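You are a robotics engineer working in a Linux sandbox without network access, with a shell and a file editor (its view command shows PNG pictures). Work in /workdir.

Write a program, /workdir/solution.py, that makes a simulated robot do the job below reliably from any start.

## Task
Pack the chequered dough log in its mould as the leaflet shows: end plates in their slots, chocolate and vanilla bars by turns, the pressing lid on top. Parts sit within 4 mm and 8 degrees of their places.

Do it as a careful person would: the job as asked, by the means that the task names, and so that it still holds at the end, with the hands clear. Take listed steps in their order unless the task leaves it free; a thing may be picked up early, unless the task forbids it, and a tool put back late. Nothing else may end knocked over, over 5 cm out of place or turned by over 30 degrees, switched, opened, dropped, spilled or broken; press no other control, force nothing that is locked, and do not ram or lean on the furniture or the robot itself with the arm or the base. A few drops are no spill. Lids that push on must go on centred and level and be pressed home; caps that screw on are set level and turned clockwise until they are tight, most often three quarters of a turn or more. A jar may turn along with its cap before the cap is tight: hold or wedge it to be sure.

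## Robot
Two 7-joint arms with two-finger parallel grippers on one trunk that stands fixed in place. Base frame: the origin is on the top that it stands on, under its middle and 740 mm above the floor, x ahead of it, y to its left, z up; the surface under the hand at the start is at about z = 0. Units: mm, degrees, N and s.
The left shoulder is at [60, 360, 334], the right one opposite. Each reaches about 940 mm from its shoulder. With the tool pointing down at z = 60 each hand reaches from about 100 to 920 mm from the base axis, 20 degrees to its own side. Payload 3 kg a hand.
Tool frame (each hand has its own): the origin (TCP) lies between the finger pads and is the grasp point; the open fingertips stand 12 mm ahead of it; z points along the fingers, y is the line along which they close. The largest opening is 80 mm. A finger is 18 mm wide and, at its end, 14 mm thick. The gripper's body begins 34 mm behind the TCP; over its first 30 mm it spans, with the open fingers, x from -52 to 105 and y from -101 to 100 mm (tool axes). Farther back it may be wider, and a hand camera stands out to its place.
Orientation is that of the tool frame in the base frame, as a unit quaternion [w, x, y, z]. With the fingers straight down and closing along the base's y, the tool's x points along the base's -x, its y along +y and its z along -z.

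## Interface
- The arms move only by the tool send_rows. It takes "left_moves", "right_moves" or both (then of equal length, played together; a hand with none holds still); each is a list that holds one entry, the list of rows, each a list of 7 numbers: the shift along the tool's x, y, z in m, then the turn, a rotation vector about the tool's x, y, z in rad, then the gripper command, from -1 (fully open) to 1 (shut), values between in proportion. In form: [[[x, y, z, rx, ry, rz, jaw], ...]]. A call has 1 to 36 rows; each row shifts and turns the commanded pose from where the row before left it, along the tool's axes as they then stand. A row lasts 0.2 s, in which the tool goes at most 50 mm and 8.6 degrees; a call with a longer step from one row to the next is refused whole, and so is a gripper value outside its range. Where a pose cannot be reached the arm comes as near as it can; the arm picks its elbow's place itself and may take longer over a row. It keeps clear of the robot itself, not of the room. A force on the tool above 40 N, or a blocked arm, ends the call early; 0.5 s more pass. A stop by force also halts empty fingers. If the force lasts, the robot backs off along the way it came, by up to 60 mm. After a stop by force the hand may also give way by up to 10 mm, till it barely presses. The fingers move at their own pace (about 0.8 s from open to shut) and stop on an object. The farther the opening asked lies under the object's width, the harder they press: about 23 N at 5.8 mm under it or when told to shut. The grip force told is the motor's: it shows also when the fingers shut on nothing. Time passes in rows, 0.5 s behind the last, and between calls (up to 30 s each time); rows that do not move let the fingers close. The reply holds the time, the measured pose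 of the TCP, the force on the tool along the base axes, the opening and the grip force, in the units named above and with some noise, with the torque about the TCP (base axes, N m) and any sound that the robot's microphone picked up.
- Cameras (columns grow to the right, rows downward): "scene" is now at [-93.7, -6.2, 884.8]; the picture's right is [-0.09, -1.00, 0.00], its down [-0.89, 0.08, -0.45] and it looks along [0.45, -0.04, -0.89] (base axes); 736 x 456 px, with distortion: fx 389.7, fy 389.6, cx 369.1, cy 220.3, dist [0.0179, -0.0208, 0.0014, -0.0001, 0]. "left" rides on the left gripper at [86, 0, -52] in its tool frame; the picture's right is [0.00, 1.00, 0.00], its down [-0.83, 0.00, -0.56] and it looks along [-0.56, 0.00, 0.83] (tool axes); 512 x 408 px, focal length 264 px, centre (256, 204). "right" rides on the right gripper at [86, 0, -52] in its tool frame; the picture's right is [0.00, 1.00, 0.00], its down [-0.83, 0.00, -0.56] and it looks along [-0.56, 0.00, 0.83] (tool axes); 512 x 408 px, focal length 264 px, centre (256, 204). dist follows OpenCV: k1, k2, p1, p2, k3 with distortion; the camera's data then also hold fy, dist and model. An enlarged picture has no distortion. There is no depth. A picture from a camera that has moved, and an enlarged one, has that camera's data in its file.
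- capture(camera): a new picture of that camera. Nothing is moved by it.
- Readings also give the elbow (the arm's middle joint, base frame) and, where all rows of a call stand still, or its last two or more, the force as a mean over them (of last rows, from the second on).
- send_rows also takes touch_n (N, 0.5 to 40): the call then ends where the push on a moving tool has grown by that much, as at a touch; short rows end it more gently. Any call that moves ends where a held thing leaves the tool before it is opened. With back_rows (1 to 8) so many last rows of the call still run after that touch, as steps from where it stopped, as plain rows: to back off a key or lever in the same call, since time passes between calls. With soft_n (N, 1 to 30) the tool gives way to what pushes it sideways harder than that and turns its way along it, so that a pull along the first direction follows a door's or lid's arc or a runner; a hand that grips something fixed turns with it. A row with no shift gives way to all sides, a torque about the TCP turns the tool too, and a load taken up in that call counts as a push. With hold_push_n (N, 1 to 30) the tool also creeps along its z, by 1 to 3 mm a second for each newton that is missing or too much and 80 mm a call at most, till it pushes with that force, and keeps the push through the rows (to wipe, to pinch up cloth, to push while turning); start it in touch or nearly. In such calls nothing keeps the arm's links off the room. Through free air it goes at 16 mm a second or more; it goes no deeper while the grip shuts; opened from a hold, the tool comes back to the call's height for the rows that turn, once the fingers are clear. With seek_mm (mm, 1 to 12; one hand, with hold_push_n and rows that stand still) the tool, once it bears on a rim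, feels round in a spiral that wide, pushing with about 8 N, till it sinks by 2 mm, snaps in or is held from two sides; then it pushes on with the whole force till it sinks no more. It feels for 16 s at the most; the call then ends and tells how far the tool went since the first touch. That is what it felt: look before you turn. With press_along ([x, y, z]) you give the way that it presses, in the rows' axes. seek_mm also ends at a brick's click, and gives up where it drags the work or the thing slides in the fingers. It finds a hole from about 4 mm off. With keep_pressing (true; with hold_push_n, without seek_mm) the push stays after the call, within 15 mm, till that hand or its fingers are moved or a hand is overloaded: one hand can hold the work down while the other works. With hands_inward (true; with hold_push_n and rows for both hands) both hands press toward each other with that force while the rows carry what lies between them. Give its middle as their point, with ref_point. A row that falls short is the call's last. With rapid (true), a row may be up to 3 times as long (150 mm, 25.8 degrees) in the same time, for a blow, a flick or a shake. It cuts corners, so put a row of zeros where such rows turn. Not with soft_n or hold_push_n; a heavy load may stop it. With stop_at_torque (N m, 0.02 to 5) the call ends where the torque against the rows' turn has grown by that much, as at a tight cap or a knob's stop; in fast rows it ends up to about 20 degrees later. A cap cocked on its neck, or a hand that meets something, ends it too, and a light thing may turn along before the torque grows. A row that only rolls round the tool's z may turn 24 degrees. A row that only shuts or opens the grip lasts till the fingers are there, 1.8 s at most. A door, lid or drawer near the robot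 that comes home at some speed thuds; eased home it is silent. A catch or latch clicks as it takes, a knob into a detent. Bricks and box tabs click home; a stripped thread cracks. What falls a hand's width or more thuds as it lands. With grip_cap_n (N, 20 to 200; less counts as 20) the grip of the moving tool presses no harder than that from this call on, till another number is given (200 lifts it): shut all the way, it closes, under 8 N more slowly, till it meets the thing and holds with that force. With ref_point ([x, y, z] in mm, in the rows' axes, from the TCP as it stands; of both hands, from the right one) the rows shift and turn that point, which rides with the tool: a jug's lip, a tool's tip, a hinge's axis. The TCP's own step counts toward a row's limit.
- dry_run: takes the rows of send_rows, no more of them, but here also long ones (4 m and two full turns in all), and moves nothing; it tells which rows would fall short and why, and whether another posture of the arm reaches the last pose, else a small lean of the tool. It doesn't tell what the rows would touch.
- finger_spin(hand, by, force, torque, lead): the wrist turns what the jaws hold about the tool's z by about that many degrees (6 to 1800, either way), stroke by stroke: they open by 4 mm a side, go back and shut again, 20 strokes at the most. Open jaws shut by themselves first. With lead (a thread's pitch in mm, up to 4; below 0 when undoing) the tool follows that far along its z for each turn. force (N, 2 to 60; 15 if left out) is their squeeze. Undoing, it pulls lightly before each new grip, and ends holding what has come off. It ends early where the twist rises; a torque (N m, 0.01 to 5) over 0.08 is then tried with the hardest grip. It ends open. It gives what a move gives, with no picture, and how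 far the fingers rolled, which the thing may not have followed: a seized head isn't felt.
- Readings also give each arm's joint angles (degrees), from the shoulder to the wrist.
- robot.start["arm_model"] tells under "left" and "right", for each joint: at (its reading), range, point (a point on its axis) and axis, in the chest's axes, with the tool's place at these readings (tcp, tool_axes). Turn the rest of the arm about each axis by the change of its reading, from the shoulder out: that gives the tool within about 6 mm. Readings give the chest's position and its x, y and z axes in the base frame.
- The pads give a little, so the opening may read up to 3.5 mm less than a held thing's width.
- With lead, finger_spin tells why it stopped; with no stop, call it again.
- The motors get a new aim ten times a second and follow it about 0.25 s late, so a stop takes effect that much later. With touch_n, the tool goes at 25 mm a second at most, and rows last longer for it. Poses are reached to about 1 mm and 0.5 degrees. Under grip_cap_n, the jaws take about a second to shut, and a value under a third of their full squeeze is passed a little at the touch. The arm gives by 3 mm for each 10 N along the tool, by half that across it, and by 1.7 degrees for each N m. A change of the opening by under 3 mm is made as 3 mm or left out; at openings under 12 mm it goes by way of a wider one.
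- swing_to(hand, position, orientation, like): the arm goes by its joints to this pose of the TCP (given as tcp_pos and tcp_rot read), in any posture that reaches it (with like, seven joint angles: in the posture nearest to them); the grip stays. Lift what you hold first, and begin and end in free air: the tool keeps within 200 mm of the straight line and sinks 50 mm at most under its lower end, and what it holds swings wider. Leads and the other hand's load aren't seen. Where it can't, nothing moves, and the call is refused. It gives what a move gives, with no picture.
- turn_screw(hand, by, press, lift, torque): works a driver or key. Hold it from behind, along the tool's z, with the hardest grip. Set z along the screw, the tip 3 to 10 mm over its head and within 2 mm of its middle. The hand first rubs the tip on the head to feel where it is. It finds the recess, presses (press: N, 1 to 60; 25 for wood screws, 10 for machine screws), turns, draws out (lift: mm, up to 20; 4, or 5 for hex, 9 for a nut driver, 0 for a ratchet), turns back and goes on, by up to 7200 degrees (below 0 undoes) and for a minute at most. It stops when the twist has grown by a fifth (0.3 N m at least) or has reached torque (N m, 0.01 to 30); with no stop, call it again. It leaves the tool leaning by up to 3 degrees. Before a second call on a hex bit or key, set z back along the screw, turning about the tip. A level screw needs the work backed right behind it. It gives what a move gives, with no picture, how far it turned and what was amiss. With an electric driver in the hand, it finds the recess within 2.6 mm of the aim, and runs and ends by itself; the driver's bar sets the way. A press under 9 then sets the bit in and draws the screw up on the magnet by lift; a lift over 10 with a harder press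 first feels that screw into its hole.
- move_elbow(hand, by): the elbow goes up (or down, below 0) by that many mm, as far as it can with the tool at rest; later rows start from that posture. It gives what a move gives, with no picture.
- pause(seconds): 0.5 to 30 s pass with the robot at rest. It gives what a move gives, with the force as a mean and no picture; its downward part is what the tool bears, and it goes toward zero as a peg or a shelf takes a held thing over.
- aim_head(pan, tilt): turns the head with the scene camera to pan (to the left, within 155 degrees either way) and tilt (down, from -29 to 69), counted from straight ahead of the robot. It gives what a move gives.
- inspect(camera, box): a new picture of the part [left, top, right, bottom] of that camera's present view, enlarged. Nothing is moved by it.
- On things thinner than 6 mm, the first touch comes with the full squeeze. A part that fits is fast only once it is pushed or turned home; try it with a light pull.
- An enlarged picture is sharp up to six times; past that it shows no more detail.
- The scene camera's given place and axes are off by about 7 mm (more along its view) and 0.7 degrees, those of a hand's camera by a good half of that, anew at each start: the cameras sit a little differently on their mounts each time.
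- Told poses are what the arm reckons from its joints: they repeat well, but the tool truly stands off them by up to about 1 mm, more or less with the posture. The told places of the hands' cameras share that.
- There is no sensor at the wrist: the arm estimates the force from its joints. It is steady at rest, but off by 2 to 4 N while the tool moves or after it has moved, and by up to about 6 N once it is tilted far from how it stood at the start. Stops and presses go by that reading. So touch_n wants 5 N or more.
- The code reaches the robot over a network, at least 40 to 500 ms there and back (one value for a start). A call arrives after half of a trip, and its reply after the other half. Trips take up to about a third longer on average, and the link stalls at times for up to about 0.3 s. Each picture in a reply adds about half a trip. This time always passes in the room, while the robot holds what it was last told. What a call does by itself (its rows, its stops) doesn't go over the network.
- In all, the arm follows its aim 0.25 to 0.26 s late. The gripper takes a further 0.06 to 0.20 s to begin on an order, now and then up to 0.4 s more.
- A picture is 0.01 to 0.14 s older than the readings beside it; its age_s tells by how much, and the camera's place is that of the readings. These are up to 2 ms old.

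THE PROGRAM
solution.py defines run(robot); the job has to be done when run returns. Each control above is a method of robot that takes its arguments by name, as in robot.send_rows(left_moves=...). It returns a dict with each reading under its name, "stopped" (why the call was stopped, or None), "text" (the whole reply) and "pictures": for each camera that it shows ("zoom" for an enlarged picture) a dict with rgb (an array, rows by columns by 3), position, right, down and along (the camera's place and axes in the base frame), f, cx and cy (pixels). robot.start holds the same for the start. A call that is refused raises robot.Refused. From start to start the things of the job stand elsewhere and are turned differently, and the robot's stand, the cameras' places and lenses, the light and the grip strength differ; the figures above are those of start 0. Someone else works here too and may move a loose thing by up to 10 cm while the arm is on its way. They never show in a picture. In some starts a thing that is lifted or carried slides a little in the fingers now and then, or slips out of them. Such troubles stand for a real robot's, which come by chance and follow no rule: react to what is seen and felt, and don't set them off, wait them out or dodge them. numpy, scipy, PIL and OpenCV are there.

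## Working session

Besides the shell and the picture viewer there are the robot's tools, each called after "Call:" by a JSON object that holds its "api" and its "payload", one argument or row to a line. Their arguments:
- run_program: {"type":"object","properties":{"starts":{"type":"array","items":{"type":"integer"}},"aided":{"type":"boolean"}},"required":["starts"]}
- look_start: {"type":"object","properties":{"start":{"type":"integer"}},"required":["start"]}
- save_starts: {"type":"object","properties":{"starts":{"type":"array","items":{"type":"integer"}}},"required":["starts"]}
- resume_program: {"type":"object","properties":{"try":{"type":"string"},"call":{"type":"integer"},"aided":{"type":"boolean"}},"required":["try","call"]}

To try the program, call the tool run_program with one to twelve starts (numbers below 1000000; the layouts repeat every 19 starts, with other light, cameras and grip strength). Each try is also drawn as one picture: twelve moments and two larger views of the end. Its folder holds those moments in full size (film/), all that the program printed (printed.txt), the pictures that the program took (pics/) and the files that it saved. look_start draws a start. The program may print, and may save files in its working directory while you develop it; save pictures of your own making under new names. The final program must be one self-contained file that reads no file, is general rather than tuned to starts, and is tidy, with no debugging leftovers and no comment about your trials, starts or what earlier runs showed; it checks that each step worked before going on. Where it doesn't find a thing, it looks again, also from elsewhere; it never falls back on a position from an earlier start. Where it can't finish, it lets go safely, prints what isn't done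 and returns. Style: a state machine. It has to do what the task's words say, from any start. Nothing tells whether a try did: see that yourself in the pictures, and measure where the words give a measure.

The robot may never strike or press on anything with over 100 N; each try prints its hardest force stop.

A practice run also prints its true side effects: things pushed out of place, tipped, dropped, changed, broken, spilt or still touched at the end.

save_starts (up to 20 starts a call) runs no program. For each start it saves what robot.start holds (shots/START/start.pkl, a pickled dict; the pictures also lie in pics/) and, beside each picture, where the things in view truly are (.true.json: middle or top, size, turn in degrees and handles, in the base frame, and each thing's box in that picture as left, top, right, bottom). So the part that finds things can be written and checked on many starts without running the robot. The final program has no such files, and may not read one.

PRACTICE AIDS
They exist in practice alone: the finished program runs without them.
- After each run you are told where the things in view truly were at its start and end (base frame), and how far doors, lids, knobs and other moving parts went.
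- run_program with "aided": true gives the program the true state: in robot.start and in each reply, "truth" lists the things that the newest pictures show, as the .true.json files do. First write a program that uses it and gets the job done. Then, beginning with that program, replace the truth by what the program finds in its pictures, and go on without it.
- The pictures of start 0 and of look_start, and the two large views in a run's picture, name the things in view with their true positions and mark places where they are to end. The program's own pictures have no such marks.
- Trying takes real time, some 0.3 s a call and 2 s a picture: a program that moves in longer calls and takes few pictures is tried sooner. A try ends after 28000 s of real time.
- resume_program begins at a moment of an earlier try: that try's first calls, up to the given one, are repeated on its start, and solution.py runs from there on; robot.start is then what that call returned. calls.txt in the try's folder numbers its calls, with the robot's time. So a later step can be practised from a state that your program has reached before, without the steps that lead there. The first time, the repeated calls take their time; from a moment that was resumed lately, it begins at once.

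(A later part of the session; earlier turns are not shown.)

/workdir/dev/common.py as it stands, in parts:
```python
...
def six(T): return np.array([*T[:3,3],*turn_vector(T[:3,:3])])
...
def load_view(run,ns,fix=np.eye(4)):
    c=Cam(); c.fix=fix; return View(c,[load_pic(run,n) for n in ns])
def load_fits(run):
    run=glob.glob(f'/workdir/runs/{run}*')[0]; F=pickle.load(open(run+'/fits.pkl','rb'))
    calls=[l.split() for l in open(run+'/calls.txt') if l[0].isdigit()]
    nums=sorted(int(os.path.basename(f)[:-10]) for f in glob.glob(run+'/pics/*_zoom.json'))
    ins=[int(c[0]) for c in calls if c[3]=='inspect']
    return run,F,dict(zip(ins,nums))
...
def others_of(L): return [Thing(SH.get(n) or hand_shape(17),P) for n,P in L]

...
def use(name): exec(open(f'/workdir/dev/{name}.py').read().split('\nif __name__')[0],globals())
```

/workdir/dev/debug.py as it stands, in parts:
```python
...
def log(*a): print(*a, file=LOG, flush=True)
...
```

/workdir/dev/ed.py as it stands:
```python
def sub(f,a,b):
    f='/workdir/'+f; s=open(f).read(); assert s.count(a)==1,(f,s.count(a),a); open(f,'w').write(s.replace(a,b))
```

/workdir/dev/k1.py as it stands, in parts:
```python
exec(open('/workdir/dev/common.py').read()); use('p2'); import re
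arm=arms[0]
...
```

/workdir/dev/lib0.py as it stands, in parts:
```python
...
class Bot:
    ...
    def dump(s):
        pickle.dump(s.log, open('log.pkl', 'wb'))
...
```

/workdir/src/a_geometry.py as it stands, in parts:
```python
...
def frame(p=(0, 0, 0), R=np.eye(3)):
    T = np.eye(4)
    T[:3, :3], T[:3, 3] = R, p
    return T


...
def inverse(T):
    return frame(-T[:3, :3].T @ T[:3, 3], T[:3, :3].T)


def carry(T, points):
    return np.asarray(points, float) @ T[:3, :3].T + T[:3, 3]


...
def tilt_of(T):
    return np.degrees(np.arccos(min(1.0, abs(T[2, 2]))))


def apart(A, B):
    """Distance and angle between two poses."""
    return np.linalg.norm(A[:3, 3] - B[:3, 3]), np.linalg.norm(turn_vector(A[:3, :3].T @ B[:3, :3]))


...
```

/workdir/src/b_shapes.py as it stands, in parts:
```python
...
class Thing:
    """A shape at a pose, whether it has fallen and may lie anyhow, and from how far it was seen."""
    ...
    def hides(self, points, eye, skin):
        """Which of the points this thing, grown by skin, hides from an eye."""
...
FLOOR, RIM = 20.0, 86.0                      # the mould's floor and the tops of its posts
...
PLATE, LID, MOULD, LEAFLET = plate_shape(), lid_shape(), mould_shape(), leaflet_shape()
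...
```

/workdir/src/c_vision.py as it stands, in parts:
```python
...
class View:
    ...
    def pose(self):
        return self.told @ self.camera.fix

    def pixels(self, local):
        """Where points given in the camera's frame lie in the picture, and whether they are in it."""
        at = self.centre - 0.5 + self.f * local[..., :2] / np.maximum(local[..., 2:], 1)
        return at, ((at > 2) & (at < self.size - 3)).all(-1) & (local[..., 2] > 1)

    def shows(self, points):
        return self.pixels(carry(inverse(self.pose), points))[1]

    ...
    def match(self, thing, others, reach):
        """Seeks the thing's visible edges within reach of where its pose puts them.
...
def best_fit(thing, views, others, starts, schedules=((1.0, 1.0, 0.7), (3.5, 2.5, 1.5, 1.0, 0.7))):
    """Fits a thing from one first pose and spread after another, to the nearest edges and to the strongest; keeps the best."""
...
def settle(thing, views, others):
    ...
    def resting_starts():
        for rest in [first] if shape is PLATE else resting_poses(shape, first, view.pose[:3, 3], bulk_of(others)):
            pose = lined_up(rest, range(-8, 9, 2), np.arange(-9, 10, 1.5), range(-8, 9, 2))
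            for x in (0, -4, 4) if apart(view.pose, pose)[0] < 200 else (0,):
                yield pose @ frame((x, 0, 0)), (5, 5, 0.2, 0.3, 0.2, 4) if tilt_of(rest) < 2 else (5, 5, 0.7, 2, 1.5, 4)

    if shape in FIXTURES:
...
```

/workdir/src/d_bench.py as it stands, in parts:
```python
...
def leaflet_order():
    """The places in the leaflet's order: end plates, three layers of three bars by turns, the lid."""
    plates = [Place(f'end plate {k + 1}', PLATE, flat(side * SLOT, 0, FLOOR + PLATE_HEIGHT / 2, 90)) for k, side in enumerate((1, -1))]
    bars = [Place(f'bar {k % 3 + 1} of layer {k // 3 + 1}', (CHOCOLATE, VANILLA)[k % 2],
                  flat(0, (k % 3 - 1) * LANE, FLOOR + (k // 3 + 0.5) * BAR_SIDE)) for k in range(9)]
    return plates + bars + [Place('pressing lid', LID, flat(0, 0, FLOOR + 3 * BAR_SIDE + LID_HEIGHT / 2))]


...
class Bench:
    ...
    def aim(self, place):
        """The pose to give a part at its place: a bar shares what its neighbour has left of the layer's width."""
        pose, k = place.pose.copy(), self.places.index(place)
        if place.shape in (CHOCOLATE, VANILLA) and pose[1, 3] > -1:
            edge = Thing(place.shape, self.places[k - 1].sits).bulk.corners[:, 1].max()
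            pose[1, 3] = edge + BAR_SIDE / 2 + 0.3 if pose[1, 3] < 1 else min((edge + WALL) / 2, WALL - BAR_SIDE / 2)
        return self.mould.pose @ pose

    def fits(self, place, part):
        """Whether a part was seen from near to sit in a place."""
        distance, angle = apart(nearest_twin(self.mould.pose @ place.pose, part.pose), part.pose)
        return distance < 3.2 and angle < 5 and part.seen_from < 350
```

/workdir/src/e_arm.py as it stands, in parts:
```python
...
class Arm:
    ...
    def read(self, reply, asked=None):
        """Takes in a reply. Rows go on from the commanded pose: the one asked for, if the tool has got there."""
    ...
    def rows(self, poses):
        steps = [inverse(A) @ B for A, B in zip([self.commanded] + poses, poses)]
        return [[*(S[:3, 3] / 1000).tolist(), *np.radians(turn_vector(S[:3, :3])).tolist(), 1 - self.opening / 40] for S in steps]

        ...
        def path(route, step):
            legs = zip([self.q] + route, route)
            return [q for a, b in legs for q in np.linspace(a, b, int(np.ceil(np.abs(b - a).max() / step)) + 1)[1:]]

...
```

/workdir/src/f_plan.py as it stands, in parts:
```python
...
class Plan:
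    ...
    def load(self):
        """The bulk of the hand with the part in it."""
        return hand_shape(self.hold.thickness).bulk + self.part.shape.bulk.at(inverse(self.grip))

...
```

```bash
cd /workdir; n=$(grep -n "^check" runs/032_start64/log.txt | tail -1 | cut -d: -f1); sed -n "$((n-14)),$((n+22))p" runs/032_start64/log.txt | cut -c1-190
```

```text
   v231 settle_held chocolate bar 0.98 at [366.6 389.  132.3] moved [-1.4  0.7  1.  -0.1  0.9 -0.3] err [ 0.6 -2.   1.3] -0.4 tilt 0.8/0  
bring #231 t=343 cpu=61 bar 2 of layer 2
   #232 r to [371.5 100.1 144.5] off [-0.4  0.   0.6] [ 0.1  0.  -0.3] F [0.3, 1.1, -0.7] w 17.9 1.4
   #233 r to [371.5 100.1 130.5] off [-0.2  0.3 -0.3] [-0.1  0.1  0.2] F [-0.8, 0.2, -0.7] w 17.9 1.2
   v234 settle_held chocolate bar 0.75 at [371.3  99.5 116.9] moved [-0.3  0.   0.5  0.1 -0.1 -0. ] err [ 0.3 -1.5  0.9] -0.0 tilt 0.2/1  
   v234 fit mould 0.95 at [370.4  99.9  -0.2] moved [ 0.6  1.1 -0.2  0.   0.  -0.1] err [ 0.4 -0.1 -0.2] -0.3 tilt 0.0/0  
lower #234 t=348 cpu=63 bar 2 of layer 2
   #235 r to [370.5 101.  130.1] off [-0.4  0.6 -0.5] [0.  0.2 0.2] F [-0.4, -0.6, -0.7] w 17.9 2.2
   #236 r to [370.5 101.   84.2] off [-0.2 -0.  -0. ] [-0.1  0.2 -0.2] F [-0.9, 0.4, 0.8] w 17.9 1.6
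   #237 r to [370.5 101.   83.2] off [-0.2 -0.  -0.2] [ 0.   0.1 -0.3] F [-1.0, 0.9, 0.9] w 17.9 1.3
   #238 r to [370.5 101.   71.2] off [ 0.1 -0.   0.5] [-0.1  0.2 -0.2] F [-1.0, 0.5, 0.0] w 17.9 2.0
   #239 r to [370.5 101.   71.3] off [-0.1  0.1  0.2] [ 0.  -0.4 -0.1] F [-2.1, 0.4, 0.0] w 27.9 0.1
   #240 r to [370.5 101.   96.4] off [-0.2  0.1 -0.3] [ 0.  -0.3 -0.1] F [-0.5, 0.0, 0.4] w 27.9 0.1
   #241 r to [370.4 101.  152. ] off [0.4 0.2 0.3] [ 0.  -0.2 -0.2] F [-0.4, 0.9, 0.4] w 27.9 0.0
check #241 t=359 cpu=63 bar 2 of layer 2
   #242 r to [370.4 129.9 200. ] off [ 0.9 -1.2 -0.5] [0.  0.2 0.1] F [-1.1, -0.1, 0.1] w 27.9 0.1
   #244 r to [310.4 130.2 200. ] off [-0.1  0.5  0.4] [ 0.2 -0.   0. ] F [-0.5, -1.0, -0.1] w 27.9 0.1
   v243 fit mould 0.94 at [370.2  99.4   0.7] moved [-0.5  0.2  0.7 -0.   0.  -0. ] err [ 0.2 -0.6  0.7] -0.3 tilt 0.0/0  
   v243 best_fit chocolate bar 0.71 at [370.9 102.6  47.7] moved [ 3.2 -0.5  0.  -0.  -0.  -0. ] err [1.9 0.6 0.7] -0.3 tilt 0.0/0  
   v243 settle chocolate bar 0.18 at [301.4 153.    9. ] moved [  7.    3.2 -20.   -0.   -0.   -0.4] err [-50.6  51.  -20. ] 5.6 tilt 0.0/0  
   v243 settle chocolate bar 0.66 at [354.   93.2  80. ] moved [-4.3  0.1 33.   0.1 30.5  2.4] err [-15.   -8.8  33. ] 0.7 tilt 30.5/0  
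   v243 settle chocolate bar 0.20 at [302.9  80.6  19. ] moved [ -2.9   2.3 -28.    0.    0.   -5.2] err [-49.1 -21.4 -10. ] -7.2 tilt 0.0/0  
   v243 settle chocolate bar 0.31 at [295.3 196.9   9. ] moved [ 30.4   6.8 -38.   -0.    0.   -6.2] err [-56.7  94.9 -20. ] -0.2 tilt 0.0/0  
   v243 settle chocolate bar 0.27 at [298.2 175.4  19. ] moved [ 37.3  10.2 -46.    0.   -0.   -5.8] err [-53.8  73.4 -10. ] 0.2 tilt 0.0/0  
   v243 settle chocolate bar 0.16 at [301.5  79.7  19. ] moved [  9.8  11.1 -46.    0.    0.   -4.2] err [-50.5 -22.3 -10. ] -6.2 tilt 0.0/0  
   v243 settle chocolate bar 0.18 at [301.3 153.    9. ] moved [ 28.6   8.  -74.   -0.   -0.    0. ] err [-50.7  51.  -20. ] 6.0 tilt 0.0/0  
   v243 settle chocolate bar 0.69 at [353.4  71.1  90.5] moved [  0.3   8.  -10.5   2.5  35.1   8.8] err [-15.6 -30.9  43.5] 1.0 tilt 35.2/0  
   v243 settle chocolate bar 0.24 at [302.1 140.5   9. ] moved [ 42.4  18.7 -92.   -0.   -0.    6.7] err [-49.9  38.5 -20. ] 4.7 tilt 0.0/0  
   v243 settle chocolate bar 0.32 at [414.4 141.7  95.9] moved [ 7.6  6.8 -5.1 -2.8 -5.4 -1.7] err [45.4 39.7 48.9] -67.6 tilt 6.0/0  
   v243 best_fit chocolate bar 0.52 at [353.2  70.2  88.5] moved [ 0.3  0.  -2.2  0.5  0.8 -0. ] err [-15.8 -31.8  41.5] 1.1 tilt 36.0/0  
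   v245 settle chocolate bar 0.45 at [306.1  89.2   9. ] moved [ -1.2  -0.9 -20.   -0.   -0.    1.7] err [-45.9 -12.8 -20. ] -0.3 tilt 0.0/0  
   v245 settle chocolate bar 0.43 at [306.1  93.8   9. ] moved [  3.4  -0.7 -38.   -0.   -0.    1.7] err [-45.9  -8.2 -20. ] -0.3 tilt 0.0/0  
   v245 settle chocolate bar 0.44 at [305.8  94.3  19. ] moved [  3.9  -0.4 -46.   -0.   -0.    1.8] err [-46.2  -7.7 -10. ] -0.2 tilt 0.0/0  
   v245 settle chocolate bar 0.43 at [306.2 111.7   9. ] moved [ 21.3  -0.2 -74.   -0.   -0.    1.8] err [-45.8   9.7 -20. ] -0.2 tilt 0.0/0  
   v245 settle chocolate bar 0.76 at [349.3  70.9 106. ] moved [ 1.6 -2.   5.   2.  10.4 -2.5] err [-19.7 -31.1  59. ] -4.4 tilt 10.6/0  
   v245 settle chocolate bar 0.43 at [306.2 111.6   9. ] moved [ 28.2   0.1 -92.   -0.   -0.    1.8] err [-45.8   9.6 -20. ] -0.2 tilt 0.0/0  
   v243 best_fit chocolate bar 0.55 at [349.5  72.8 105.5] moved [ 1.9 -0.1 -0.2  0.9  1.6 -0.6] err [-19.5 -29.2  58.5] -4.9 tilt 12.3/0  
```

```bash
cd /workdir; cat dev/vs.py; python - <<'E'
import cv2,numpy as np
ims=[cv2.imread(f) for f in ('runs/032_start70/v185.jpg','runs/032_start64/v243.jpg')]
print([i.shape for i in ims])
cv2.imwrite('dev/a.png',np.hstack([cv2.resize(i,(800,int(800*i.shape[0]/i.shape[1]))) for i in ims]))
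E
```

```text
import sys,glob,cv2,numpy as np
run=glob.glob(f'/workdir/runs/{sys.argv[1]}*')[0]; n=int(sys.argv[2]); w=int(sys.argv[3])
ims=[]
for a in sys.argv[4:]:
    im=cv2.imread(f'{run}/v{int(a):03d}.jpg' if a[0]!='p' else glob.glob(f'{run}/pics/{int(a[1:]):03d}_*.png')[0]); im=cv2.resize(im,(w,int(w*im.shape[0]/im.shape[1])),interpolation=cv2.INTER_AREA if w<im.shape[1] else cv2.INTER_CUBIC)
    ims.append(cv2.putText(im,a,(5,22),0,.7,(0,255,255),2))
H=max(i.shape[0] for i in ims); out=np.zeros((H*((len(ims)+n-1)//n),w*n,3),np.uint8)
for k,i in enumerate(ims): out[k//n*H:k//n*H+i.shape[0],k%n*w:k%n*w+w]=i
cv2.imwrite('/workdir/dev/a.png',out)
[(408, 512, 3), (408, 512, 3)]
```

View /workdir/dev/a.png

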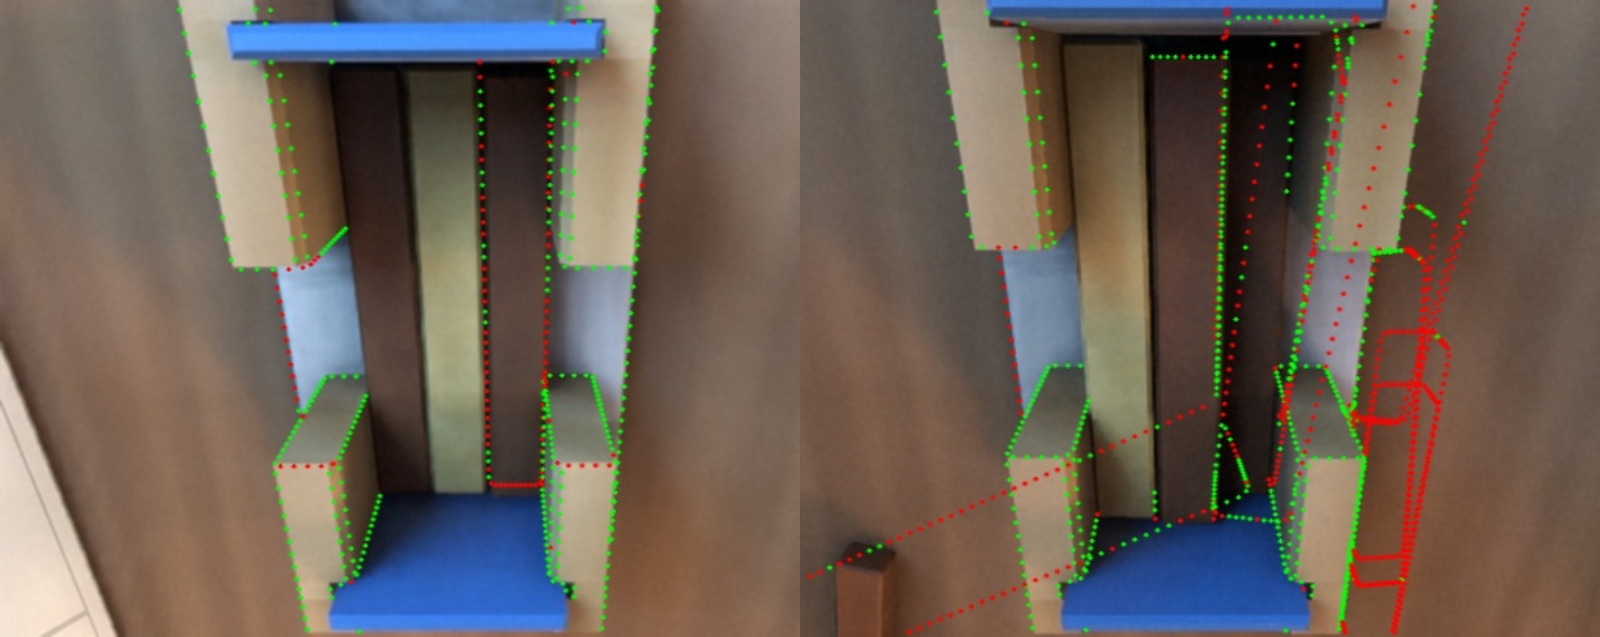

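```bash
cd /workdir; python - <<'E'
import glob,re,numpy as np
R={}
for f in sorted(glob.glob('runs/02[1-9]*/log.txt')+glob.glob('runs/03*/log.txt')):
    L=open(f).read().split('\n')
    for i,l in enumerate(L):
        if l.startswith('check'):
            for m in L[i+1:i+7]:
                g=re.match(r'\s+v(\d+) best_fit (\w+ \w+) ([\d.]+) at .*moved \[(.*?)\] err \[(.*?)\]',m)
                if g:
                    e=np.array(g[5].split(),float); mv=np.array(g[4].split(),float)
                    R.setdefault(g[2],[]).append((float(g[3]),np.linalg.norm(e),f[5:-8],g[1],mv[:3],l.split(maxsplit=4)[-1])); break
for k,v in R.items():
    ok=[x for x in v if x[1]<7]; no=[x for x in v if x[1]>=7]
    print(k,len(ok),np.percentile([x[0] for x in ok],[0,2,5,10,50]).round(2),'absent',sorted(round(x[0],2) for x in no))
    print('  lateral pct',np.percentile([abs(x[4][1]) for x in ok],[50,90,98,100]),'along',np.percentile([abs(x[4][0]) for x in ok],[50,90,98,100]),'z',np.percentile([abs(x[4][2]) for x in ok],[50,90,98,100]))
    for x in sorted(ok,key=lambda x:x[0])[:4]: print('   ',x)
E
grep -n "^[a-z]\|plan \|!!" runs/032_start68/log.txt | cut -c1-150 | grep -v "close_in\|^[0-9]*:grasp\|bring\|lower\|check\|approach" | tail -62
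```

```text
end plate 59 [0.7  0.78 0.87 0.91 0.97] absent [0.22, 0.31, 0.31, 0.35, 0.35, 0.36, 0.39]
  lateral pct [0.3   0.7   0.884 1.   ] along [0.5   0.8   1.084 2.3  ] z [0.1 0.4 0.7 0.8]
    (0.7, np.float64(0.8306623862918076), '021_start0', '87', array([-0.6, -0.2,  0.1]), 'end plate 2')
    (0.78, np.float64(0.812403840463596), '027_start2', '83', array([ 0. , -0.4, -0. ]), 'end plate 1')
    (0.79, np.float64(1.2884098726725126), '027_start2', '114', array([-0.8, -0.4, -0.2]), 'end plate 2')
    (0.88, np.float64(1.0816653826391969), '028_start15', '104', array([-0.4,  0.5,  0.1]), 'end plate 2')
chocolate bar 95 [0.29 0.56 0.65 0.72 0.89] absent []
  lateral pct [0.3   0.8   1.336 1.7  ] along [0.9   2.3   2.936 4.3  ] z [0.3   0.8   1.212 1.3  ]
    (0.29, np.float64(1.236931687685298), '024_start3', '361', array([ 0.2, -1.3, -0.1]), 'bar 2 of layer 2')
    (0.55, np.float64(2.947880594596735), '024_start3', '265', array([0.9, 0.3, 0.6]), 'bar 2 of layer 2')
    (0.56, np.float64(1.8867962264113207), '021_start1', '359', array([ 1.8, -0.7, -0.2]), 'bar 2 of layer 2')
    (0.64, np.float64(0.754983443527075), '021_start9', '264', array([ 2.3, -0.1, -0.5]), 'bar 2 of layer 2')
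vanilla bar 76 [0.8  0.82 0.83 0.84 0.93] absent [0.49]
  lateral pct [0.3  0.75 1.35 1.7 ] along [1.05 2.   2.55 2.8 ] z [0.3 0.8 1.1 1.1]
    (0.8, np.float64(1.02469507659596), '021_start9', '399', array([ 1.4,  0.5, -0.8]), 'bar 3 of layer 2')
    (0.81, np.float64(1.661324772583615), '021_start1', '393', array([-0.5,  0.2, -0. ]), 'bar 3 of layer 2')
    (0.82, np.float64(2.3043437243605824), '021_start8', '285', array([-0.6, -0.1,  0.2]), 'bar 3 of layer 2')
    (0.82, np.float64(2.2891046284519194), '021_start9', '233', array([ 1.8, -0. , -0.8]), 'bar 1 of layer 2')
pressing lid 13 [0.87 0.87 0.88 0.89 0.91] absent []
  lateral pct [0.2   0.3   0.376 0.4  ] along [0.9  1.28 1.3  1.3 ] z [0.2   0.5   0.956 1.1  ]
    (0.87, np.float64(1.469693845669907), '032_start74', '401', array([0.9, 0. , 0.5]), 'pressing lid')
    (0.89, np.float64(1.6309506430300091), '021_start5', '410', array([ 1.2, -0.2,  0.2]), 'pressing lid')
    (0.89, np.float64(1.0295630140987), '024_start12', '499', array([-0.3,  0. ,  1.1]), 'pressing lid')
    (0.89, np.float64(1.0723805294763609), '032_start59', '512', array([ 0.8, -0.3,  0.4]), 'pressing lid')
535:   plan left [ 289.3 -322.6   19. ] cost 16 [ 0.   0.  13.5  0.   0.   0. ] 28 0
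573:choose #410 t=588 cpu=151 bar 2 of layer 3
574:choose #410 t=588 cpu=151 bar 2 of layer 3
575:   plan right [223.3 264.6   9. ] cost 24 Drag [289.2 173.9   9.    0.   -0.  110.5] 180 (-15, 30) 35.0
585:choose #418 t=618 cpu=171 bar 3 of layer 3
586:search #418 t=618 cpu=171 bar 3 of layer 3
619:choose #444 t=659 cpu=194 bar 3 of layer 3
620:   plan right [224.  264.4   9. ] cost 39 Drag [289.7 173.5   9.   -0.   -0.  110.3] 180 (-15, 30) 35.0
630:choose #453 t=695 cpu=212 bar 3 of layer 3
631:   plan right [224.4 265.   13.1] cost 44 Drag [292.1 175.7  13.1   2.8  -5.1 111.5] 180 (-15, 15) 35.0
640:choose #460 t=727 cpu=233 bar 3 of layer 3
641:search #460 t=727 cpu=233 bar 3 of layer 3
673:choose #486 t=767 cpu=256 bar 3 of layer 3
674:   plan left [223.3 264.4   9. ] cost 35 Drag [271.7 220.6   9.    0.   -0.  110.5] 180 (-15, 45) 35.0
683:choose #491 t=799 cpu=277 bar 3 of layer 3
684:search #491 t=799 cpu=277 bar 3 of layer 3
715:choose #517 t=841 cpu=302 bar 3 of layer 3
716:   plan right [223.2 264.5   9. ] cost 54 Drag [289.2 173.8   9.    0.   -0.  110.5] 180 (-15, 30) 35.0
726:choose #526 t=878 cpu=322 bar 3 of layer 3
727:   plan right [224.9 265.6   9. ] cost 46 Drag [349.3 213.5   9.   -0.   -0.1 135.9] 0 (-15, -30) 35.0
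736:choose #533 t=910 cpu=343 bar 3 of layer 3
737:search #533 t=910 cpu=343 bar 3 of layer 3
770:choose #561 t=952 cpu=366 bar 3 of layer 3
771:   plan right [223.4 264.4   9. ] cost 49 Drag [271.9 220.5   9.    0.   -0.  110.5] 180 (-15, 45) 35.0
781:choose #570 t=988 cpu=385 bar 3 of layer 3
782:search #570 t=988 cpu=385 bar 3 of layer 3
813:choose #596 t=1027 cpu=406 bar 3 of layer 3
814:   plan left [223.1 264.2   9. ] cost 50 Drag [271.5 220.3   9.    0.   -0.  110.4] 180 (-15, 45) 35.0
823:choose #601 t=1057 cpu=424 bar 3 of layer 3
824:   plan right [223.6 263.7   9. ] cost 69 Drag [289.1 172.7   9.   -0.   -0.1 110.2] 180 (-15, 30) 35.0
834:choose #610 t=1086 cpu=440 bar 3 of layer 3
835:search #610 t=1086 cpu=440 bar 3 of layer 3
867:choose #636 t=1125 cpu=460 bar 3 of layer 3
868:   plan right [223.4 264.3   9. ] cost 61 Drag [347.4 211.4   9.    0.   -0.  135.5] 0 (-15, -30) 35.0
877:choose #647 t=1164 cpu=479 bar 3 of layer 3
878:search #647 t=1164 cpu=479 bar 3 of layer 3
909:choose #675 t=1204 cpu=500 bar 3 of layer 3
910:   plan right [223.4 264.6   9. ] cost 64 Drag [271.8 220.7   9.    0.   -0.  110.5] 180 (-15, 45) 35.0
920:choose #684 t=1238 cpu=517 bar 3 of layer 3
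921:search #684 t=1238 cpu=517 bar 3 of layer 3
954:choose #710 t=1275 cpu=536 bar 3 of layer 3
955:   plan left [223.2 264.6   9. ] cost 65 Drag [271.6 220.7   9.    0.   -0.  110.5] 180 (-15, 45) 35.0
964:choose #715 t=1303 cpu=554 bar 3 of layer 3
965:search #715 t=1303 cpu=554 bar 3 of layer 3
997:choose #741 t=1341 cpu=574 bar 3 of layer 3
998:   plan right [223.3 264.4   9. ] cost 84 Drag [289.2 173.7   9.    0.   -0.  110.5] 180 (-15, 30) 35.0
1008:choose #750 t=1373 cpu=591 bar 3 of layer 3
1009:search #750 t=1373 cpu=591 bar 3 of layer 3
1042:choose #776 t=1413 cpu=612 bar 3 of layer 3
1043:   plan right [223.5 264.4   9. ] cost 76 Drag [347.5 211.3   9.    0.   -0.  135.5] 0 (-15, -30) 35.0
1052:choose #787 t=1449 cpu=628 bar 3 of layer 3
1053:search #787 t=1449 cpu=628 bar 3 of layer 3
1086:choose #815 t=1491 cpu=650 bar 3 of layer 3
1087:   plan right [223.5 264.4   9. ] cost 79 Drag [271.8 220.5   9.   -0.   -0.  110.4] 180 (-15, 45) 35.0
1097:choose #824 t=1526 cpu=669 bar 3 of layer 3
1098:search #824 t=1526 cpu=669 bar 3 of layer 3
1130:choose #850 t=1566 cpu=689 bar 3 of layer 3
1131:   plan left [223.3 264.3   9. ] cost 80 Drag [271.7 220.4   9.    0.   -0.  110.5] 180 (-15, 45) 35.0
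1140:choose #855 t=1591 cpu=705 bar 3 of layer 3
1141:search #855 t=1591 cpu=705 bar 3 of layer 3
1173:choose #881 t=1628 cpu=723 bar 3 of layer 3
1174:finish #881 t=1628 cpu=723 bar 3 of layer 3
```

```bash
cd /workdir; sed -n '576,584p;621,629p;675,682p' runs/032_start68/log.txt | cut -c1-200; python dev/vs.py 032_start68 2 700 418 444 453 491
```

```text
approach #410 t=588 cpu=169 bar 3 of layer 3
   #415 swing right [  49.   14.   22.  132.  -81.   12. -119.] off 0.9
   #416 r to [198.2 199.5 183.2] off [ 0.  -0.2 -0.3] [ 0.5 -0.  -0. ] F [1.2, 1.7, 1.6] w 0.0 21.5
   #417 r to [198.2 199.4 183.2] off [ 0.  -0.  -0.2] [ 0.3 -0.  -0. ] F [1.1, 1.7, 1.6] w 28.0 0.0
   v418 settle chocolate bar 0.48 at [231.4 265.2   9. ] moved [ 2.  -7.9 -0.   0.   0.   6.8] err [ 6.4  1.2 -0. ] 7.3 tilt 0.0/90  
   v418 fit board 0.98 at [372.8 199.3   0. ] moved [ 2.5 -4.2  0.   0.   0.   0.5] err [ 3.8  2.3 -5. ] 0.6 tilt 0.0/0  
   v418 fit board 0.00 at [ 359.9 -310.5   -0. ] moved [0. 0. 0. 0. 0. 0.] err [  -9.1 -507.5   -5. ] -7.0 tilt 0.0/0  
   v418 settle chocolate bar 0.48 at [232.5 265.2   9. ] moved [-2.5  0.7  0.   0.   0.   0.4] err [7.5 1.2 0. ] 8.4 tilt 0.0/90  
   v418 settle chocolate bar 0.34 at [332.9 323.    9. ] moved [-1.6  0.4  0.  -0.   0.   0.6] err [107.9  59.    0. ] -83.4 tilt 0.0/90  
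approach #444 t=659 cpu=210 bar 3 of layer 3
   #450 swing right [  49.   14.   22.  132.  -80.   13. -119.] off 2.1
   #451 r to [199.9 198.3 183.1] off [0. 0. 0.] [0. 0. 0.] F [-0.8, 1.3, 1.8] w 0.0 21.4
   #452 r to [199.9 198.3 183.1] off [ 0.   0.  -0.1] [0. 0. 0.] F [-0.8, 1.4, 1.8] w 28.0 0.0
   v453 settle chocolate bar 0.48 at [232.7 265.    9. ] moved [ 2.  -8.5 -0.   0.  -0.   8.1] err [ 7.7  1.  -0. ] 8.4 tilt 0.0/90  
   v453 fit board 0.98 at [373. 199.   0.] moved [ 2.5 -4.4  0.  -0.   0.   0.5] err [ 4.  2. -5.] 0.6 tilt 0.0/0  
   v453 fit board 0.00 at [ 363.3 -311.1   -0. ] moved [0. 0. 0. 0. 0. 0.] err [  -5.7 -508.1   -5. ] -6.5 tilt 0.0/0  
   v453 settle chocolate bar 0.93 at [224.4 265.   13.1] moved [-3.1  1.8  4.1 -1.9 -4.6  9.6] err [-0.6  1.   4.1] 1.7 tilt 4.9/90  
   v453 settle chocolate bar 0.34 at [333.5 322.9   9. ] moved [-1.5  0.4  0.  -0.   0.   0.6] err [108.5  58.9   0. ] -83.4 tilt 0.0/90  
approach #486 t=767 cpu=275 bar 3 of layer 3
   #488 swing left [-38.  49. 107. 161. -55. 103.  27.] off 0.7
   #489 l to [197.7 188.7 176.2] off [-0.1  0.1 -0.4] [ 0.1  0.1 -0. ] F [-2.4, -2.5, -3.1] w 0.0 18.4
   #490 l to [197.7 188.7 176.1] off [-0.1  0.1 -0.3] [ 0.1  0.1 -0. ] F [-2.4, -2.4, -3.1] w 28.0 0.2
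   v491 settle chocolate bar 0.49 at [231.3 262.9   9. ] moved [-0.2 -8.2 -0.   0.   0.   7.1] err [ 6.3 -1.1  0. ] 7.7 tilt 0.0/90  
   v491 fit board 0.98 at [370.7 196.1   0. ] moved [-0.6 -2.7  0.   0.   0.   0. ] err [ 1.7 -0.9 -5. ] 0.1 tilt 0.0/0  
   v491 fit board 0.00 at [ 363.  -310.3   -0. ] moved [0. 0. 0. 0. 0. 0.] err [  -6.  -507.3   -5. ] -6.6 tilt 0.0/0  
   v491 settle chocolate bar 0.50 at [231.3 262.9   9. ] moved [-4.6  1.8  0.   0.   0.  -0.3] err [ 6.3 -1.1  0. ] 7.7 tilt 0.0/90  
```

View /workdir/dev/a.png

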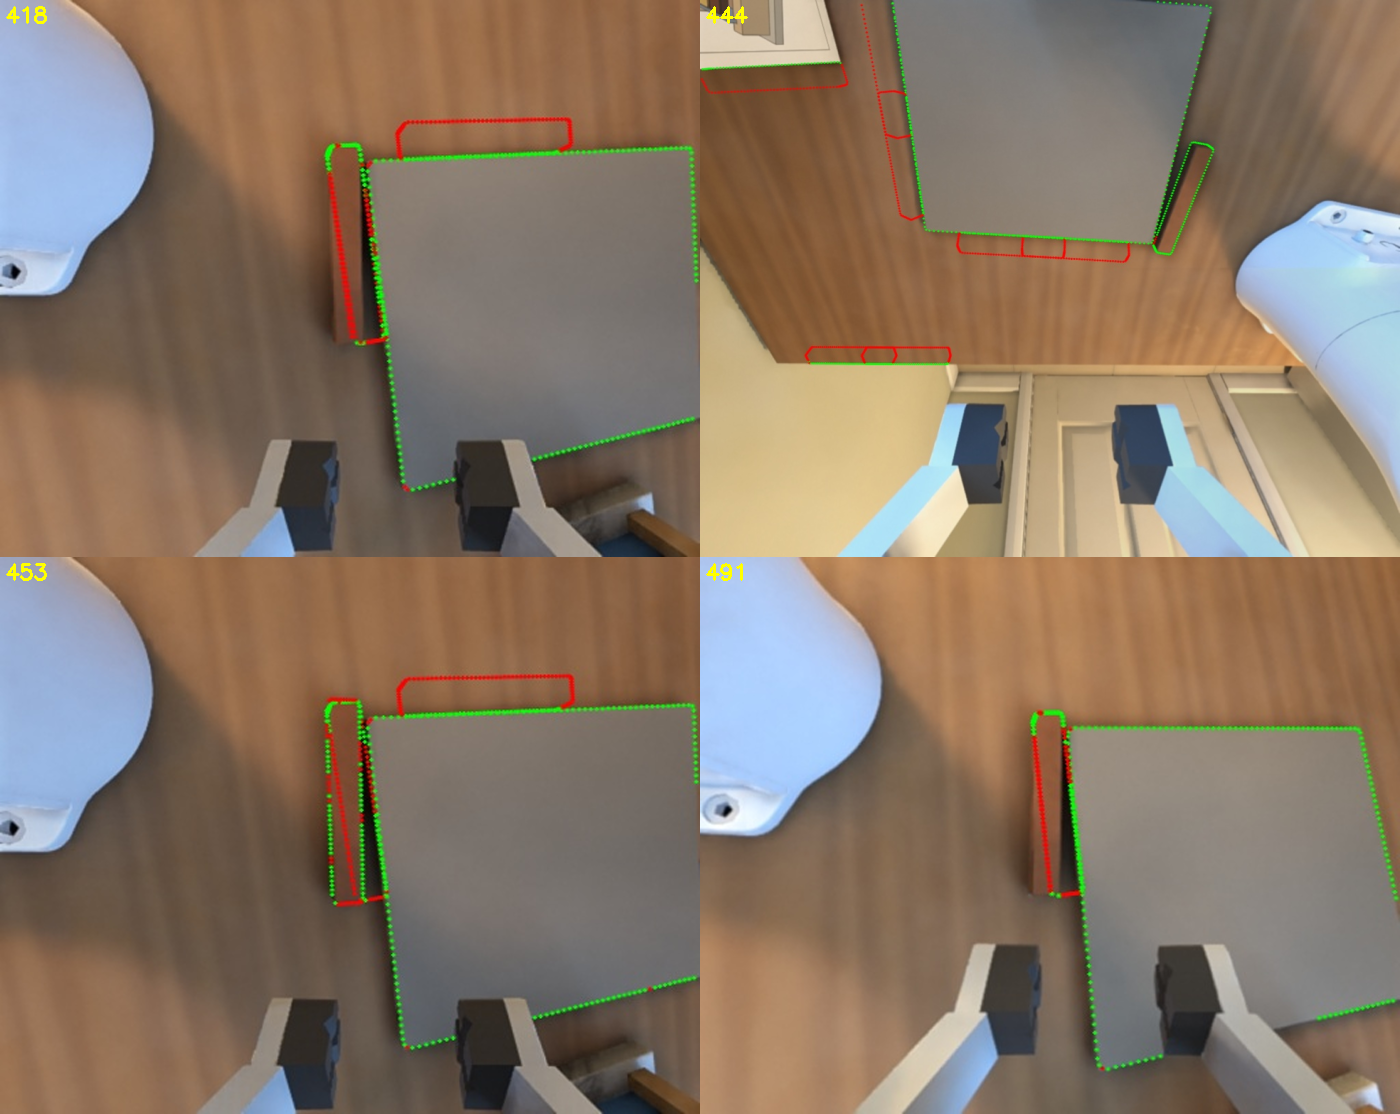

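```bash
cd /workdir; python - <<'E'
exec(open('dev/ed.py').read())
sub('src/c_vision.py',"""            for x in (0, -4, 4) if apart(view.pose, pose)[0] < 200 else (0,):
                yield pose @ frame((x, 0, 0)), (5, 5, 0.2, 0.3, 0.2, 4) if tilt_of(rest) < 2 else (5, 5, 0.7, 2, 1.5, 4)
""","""            shifts = (-4, 4) if apart(view.pose, pose)[0] < 200 else ()
            for start in pose, rest, *[pose @ frame((x, 0, 0)) for x in shifts]:
                yield start, (5, 5, 0.2, 0.3, 0.2, 4) if tilt_of(rest) < 2 else (5, 5, 0.7, 2, 1.5, 4)
""")
E
cat > dev/w0.py <<'E'
import re
def checks(pattern):
    for d in sorted(glob.glob('/workdir/runs/'+pattern)):
        if not os.path.exists(d+'/fits.pkl'): continue
        run,F,ins=load_fits(os.path.basename(d)); L=open(d+'/log.txt').read().split('\n')
        for i,l in enumerate(L):
            if not l.startswith('check'): continue
            name=l.split(maxsplit=4)[-1]; g=[re.match(r'\s+v(\d+) best_fit',m) for m in L[i+1:i+7]]; g=[x for x in g if x]
            if not g: continue
            n=int(g[0][1]); f=[x for x in F if x[0]==n and x[1]=='best_fit'][0]
            if n+2 not in ins: continue
            V=[load_view(run,[ins[k]],f[5]) for k in (n,n+2)]
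            for v in V: v.camera.corrected=True
            yield os.path.basename(d),n,name,V,f
E
cat > dev/w1.py <<'E'
exec(open('/workdir/dev/common.py').read()); use('w0')
PL=leaflet_order(); rows=[]
def trial(shape,aim,V,others):
    t=Thing(shape,aim); s=best_fit(t,V,others,[(aim@frame((x,0,0)),(0.7,2,0.5,0.5,0.5,2)) for x in (0,-1.5,1.5)]); return s,t
for run,n,name,V,f in checks(sys.argv[1]):
    k=[p.name for p in PL].index(name)
    if k<2: continue
    others=others_of(f[6]); M=[o for o in others if o.shape is MOULD][0]
    s,t=trial(PL[k].shape,f[3],V,others); row=[run,n,k,s,six(inverse(f[3])@t.pose)[:3]]
    if k<11: row+=[trial(PL[k+1].shape,M.pose@PL[k+1].pose,V,others+[t])[0]]
    rows.append(row)
pickle.dump(rows,open(f'/workdir/dev/w1_{sys.argv[2]}.pkl','wb'))
E
export OMP_NUM_THREADS=1 OPENBLAS_NUM_THREADS=1; python dev/w1.py '032*' 0 & python dev/w1.py '02[48]*' 1; wait; python - <<'E'
import pickle,numpy as np
R=pickle.load(open('/workdir/dev/w1_0.pkl','rb'))+pickle.load(open('/workdir/dev/w1_1.pkl','rb'))
for k in range(2,12):
    print(k,'present',np.sort([r[3] for r in R if r[2]==k]).round(2)[:7],'absent',np.sort([r[5] for r in R if r[2]==k-1]).round(2)[::-1][:7])
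print(np.abs([r[4] for r in R]).max(0))
E
```

```text
2 present [0.9  0.9  0.91 0.91 0.92 0.93 0.94] absent []
3 present [0.9  0.91 0.93 0.93 0.93 0.93 0.95] absent [0.39 0.39 0.37 0.33 0.33 0.31 0.31]
4 present [0.76 0.77 0.77 0.78 0.79 0.8  0.82] absent [0.51 0.51 0.48 0.47 0.44 0.44 0.42]
5 present [0.88 0.89 0.89 0.9  0.9  0.91 0.91] absent [0.44 0.43 0.37 0.36 0.32 0.32 0.3 ]
6 present [0.32 0.51 0.64 0.73 0.75 0.86 0.86] absent [0.76 0.75 0.74 0.73 0.7  0.7  0.68]
7 present [0.48 0.88 0.91 0.93 0.94 0.94 0.95] absent [0.62 0.6  0.55 0.53 0.5  0.47 0.47]
8 present [0.86 0.88 0.89 0.9  0.91 0.92 0.93] absent [0.57 0.55 0.45 0.45 0.38 0.36 0.36]
9 present [0.91 0.96 0.96 0.97 0.98 0.98 1.  ] absent [0.52 0.52 0.48 0.48 0.47 0.47 0.45]
10 present [0.87 0.88 0.88 0.93 0.93 0.93 0.97] absent [0.77 0.74 0.65 0.58 0.54 0.47 0.44]
11 present [0.86 0.89 0.89 0.89 0.91 0.92 0.93] absent [0.57 0.55 0.55 0.54 0.54 0.52 0.51]
[2.73486903 1.45039802 1.05102519]
```

```bash
cd /workdir; cat > dev/w2.py <<'E'
exec(open('/workdir/dev/common.py').read()); use('w0')
PL=leaflet_order(); rows=[]
def top(T,h,V,others,ys=(-4,0,4),xs=range(-50,51,10)):
    out=[]
    for v in V:
        P=carry(T,[(x,y,h+.3) for x in xs for y in ys]); ok=v.shows(P)
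        for o in others: ok&=~o.hides(P,v.pose[:3,3],0.0)
        at=v.pixels(carry(inverse(v.pose),P[ok]))[0].round().astype(int)
        out.append(np.log(v.rgb[at[:,1],at[:,0]]))
    return out
for run,n,name,V,f in checks(sys.argv[1]):
    k=[p.name for p in PL].index(name)
    if not 2<=k<11: continue
    others=others_of(f[6]); M=[o for o in others if o.shape is MOULD][0]; t=Thing(PL[k].shape,f[4])
    post=[np.vstack(x) for x in zip(*[top(M.pose,RIM,V,[],ys=(-37,37),xs=xs) for xs in ((-50,-40,-30),(30,40,50))])]
    rows.append((run,n,k,top(t.pose,9,V,others),top(M.pose@PL[k+1].pose,9,V,others+[t]) if k<10 else None,post))
pickle.dump(rows,open(f'/workdir/dev/w2_{sys.argv[2]}.pkl','wb'))
E
export OMP_NUM_THREADS=1 OPENBLAS_NUM_THREADS=1; python dev/w2.py '032*' 0 & python dev/w2.py '02[48]*' 1; wait; cat > dev/w3.py <<'E'
import pickle,numpy as np
np.set_printoptions(precision=2,suppress=True,linewidth=200)
R=pickle.load(open('/workdir/dev/w2_0.pkl','rb'))+pickle.load(open('/workdir/dev/w2_1.pkl','rb'))
for nm,w in (('r/g',(1,-1,0)),('g/b',(0,1,-1)),('g',(0,1,0))):
  print(nm)
  for k in range(2,11):
    f=lambda s,p: np.median(np.vstack(s)@w)-np.median(np.vstack(p)@w)
    a=[f(r[3],r[5]) for r in R if r[2]==k]; b=[f(r[4],r[5]) for r in R if r[2]==k-1] or [np.nan]
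    print(' ',k,'CV'[k%2],'present',np.percentile(a,[0,10,50,90,100]),'absent',np.percentile(b,[0,10,50,90,100]))
E
python dev/w3.py
```

```text
r/g
  2 C present [0.17 0.18 0.2  0.21 0.22] absent [nan nan nan nan nan]
  3 V present [-0.11 -0.08 -0.05 -0.04 -0.03] absent [-0.21 -0.19 -0.17 -0.14 -0.13]
  4 C present [0.12 0.12 0.13 0.14 0.14] absent [-0.19 -0.17 -0.16 -0.14 -0.14]
  5 V present [-0.03 -0.02 -0.01 -0.    0.01] absent [0.15 0.17 0.19 0.22 0.25]
  6 C present [0.11 0.11 0.14 0.15 0.15] absent [-0.05 -0.04  0.01  0.02  0.05]
  7 V present [-0.12 -0.11 -0.1  -0.09  0.13] absent [0.11 0.11 0.13 0.15 0.21]
  8 C present [0.11 0.11 0.14 0.17 0.18] absent [-0.    0.    0.02  0.03  0.06]
  9 V present [-0.08 -0.08 -0.07 -0.07 -0.07] absent [0.15 0.17 0.17 0.21 0.23]
  10 C present [0.15 0.15 0.15 0.16 0.17] absent [-0.04 -0.04 -0.01  0.01  0.01]
g/b
  2 C present [-0.08 -0.07 -0.06 -0.05 -0.05] absent [nan nan nan nan nan]
  3 V present [0.05 0.08 0.09 0.11 0.11] absent [-0.33 -0.32 -0.29 -0.26 -0.26]
  4 C present [-0.1  -0.08 -0.07 -0.06 -0.05] absent [-0.32 -0.27 -0.26 -0.25 -0.24]
  5 V present [0.1  0.1  0.11 0.12 0.12] absent [-0.06 -0.05 -0.04 -0.03 -0.03]
  6 C present [-0.13 -0.13 -0.08 -0.06 -0.05] absent [0.09 0.1  0.13 0.14 0.15]
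  7 V present [-0.13  0.07  0.07  0.08  0.09] absent [-0.12 -0.12 -0.1  -0.09 -0.07]
  8 C present [-0.16 -0.16 -0.06 -0.05 -0.04] absent [0.09 0.09 0.11 0.12 0.13]
  9 V present [0.07 0.08 0.09 0.09 0.1 ] absent [-0.1  -0.1  -0.08 -0.07 -0.07]
  10 C present [-0.07 -0.07 -0.04 -0.02 -0.  ] absent [0.09 0.1  0.13 0.15 0.15]
g
  2 C present [-1.33 -1.28 -1.21 -1.17 -1.17] absent [nan nan nan nan nan]
  3 V present [-0.25 -0.24 -0.22 -0.2  -0.2 ] absent [-0.81 -0.78 -0.75 -0.71 -0.7 ]
  4 C present [-1.06 -1.06 -1.04 -1.   -0.99] absent [-0.92 -0.89 -0.84 -0.78 -0.71]
  5 V present [-0.25 -0.22 -0.19 -0.18 -0.18] absent [-1.47 -1.43 -1.35 -1.27 -1.21]
  6 C present [-0.93 -0.92 -0.87 -0.81 -0.69] absent [-0.79 -0.74 -0.66 -0.63 -0.59]
  7 V present [-1.53 -0.13 -0.1  -0.08 -0.08] absent [-1.95 -1.66 -1.54 -1.48 -1.47]
  8 C present [-0.81 -0.79 -0.76 -0.72 -0.7 ] absent [-0.56 -0.55 -0.45 -0.39 -0.32]
  9 V present [0.13 0.13 0.15 0.16 0.16] absent [-1.44 -1.42 -1.32 -1.24 -1.19]
  10 C present [-0.76 -0.75 -0.73 -0.71 -0.7 ] absent [-0.77 -0.77 -0.74 -0.65 -0.62]
```

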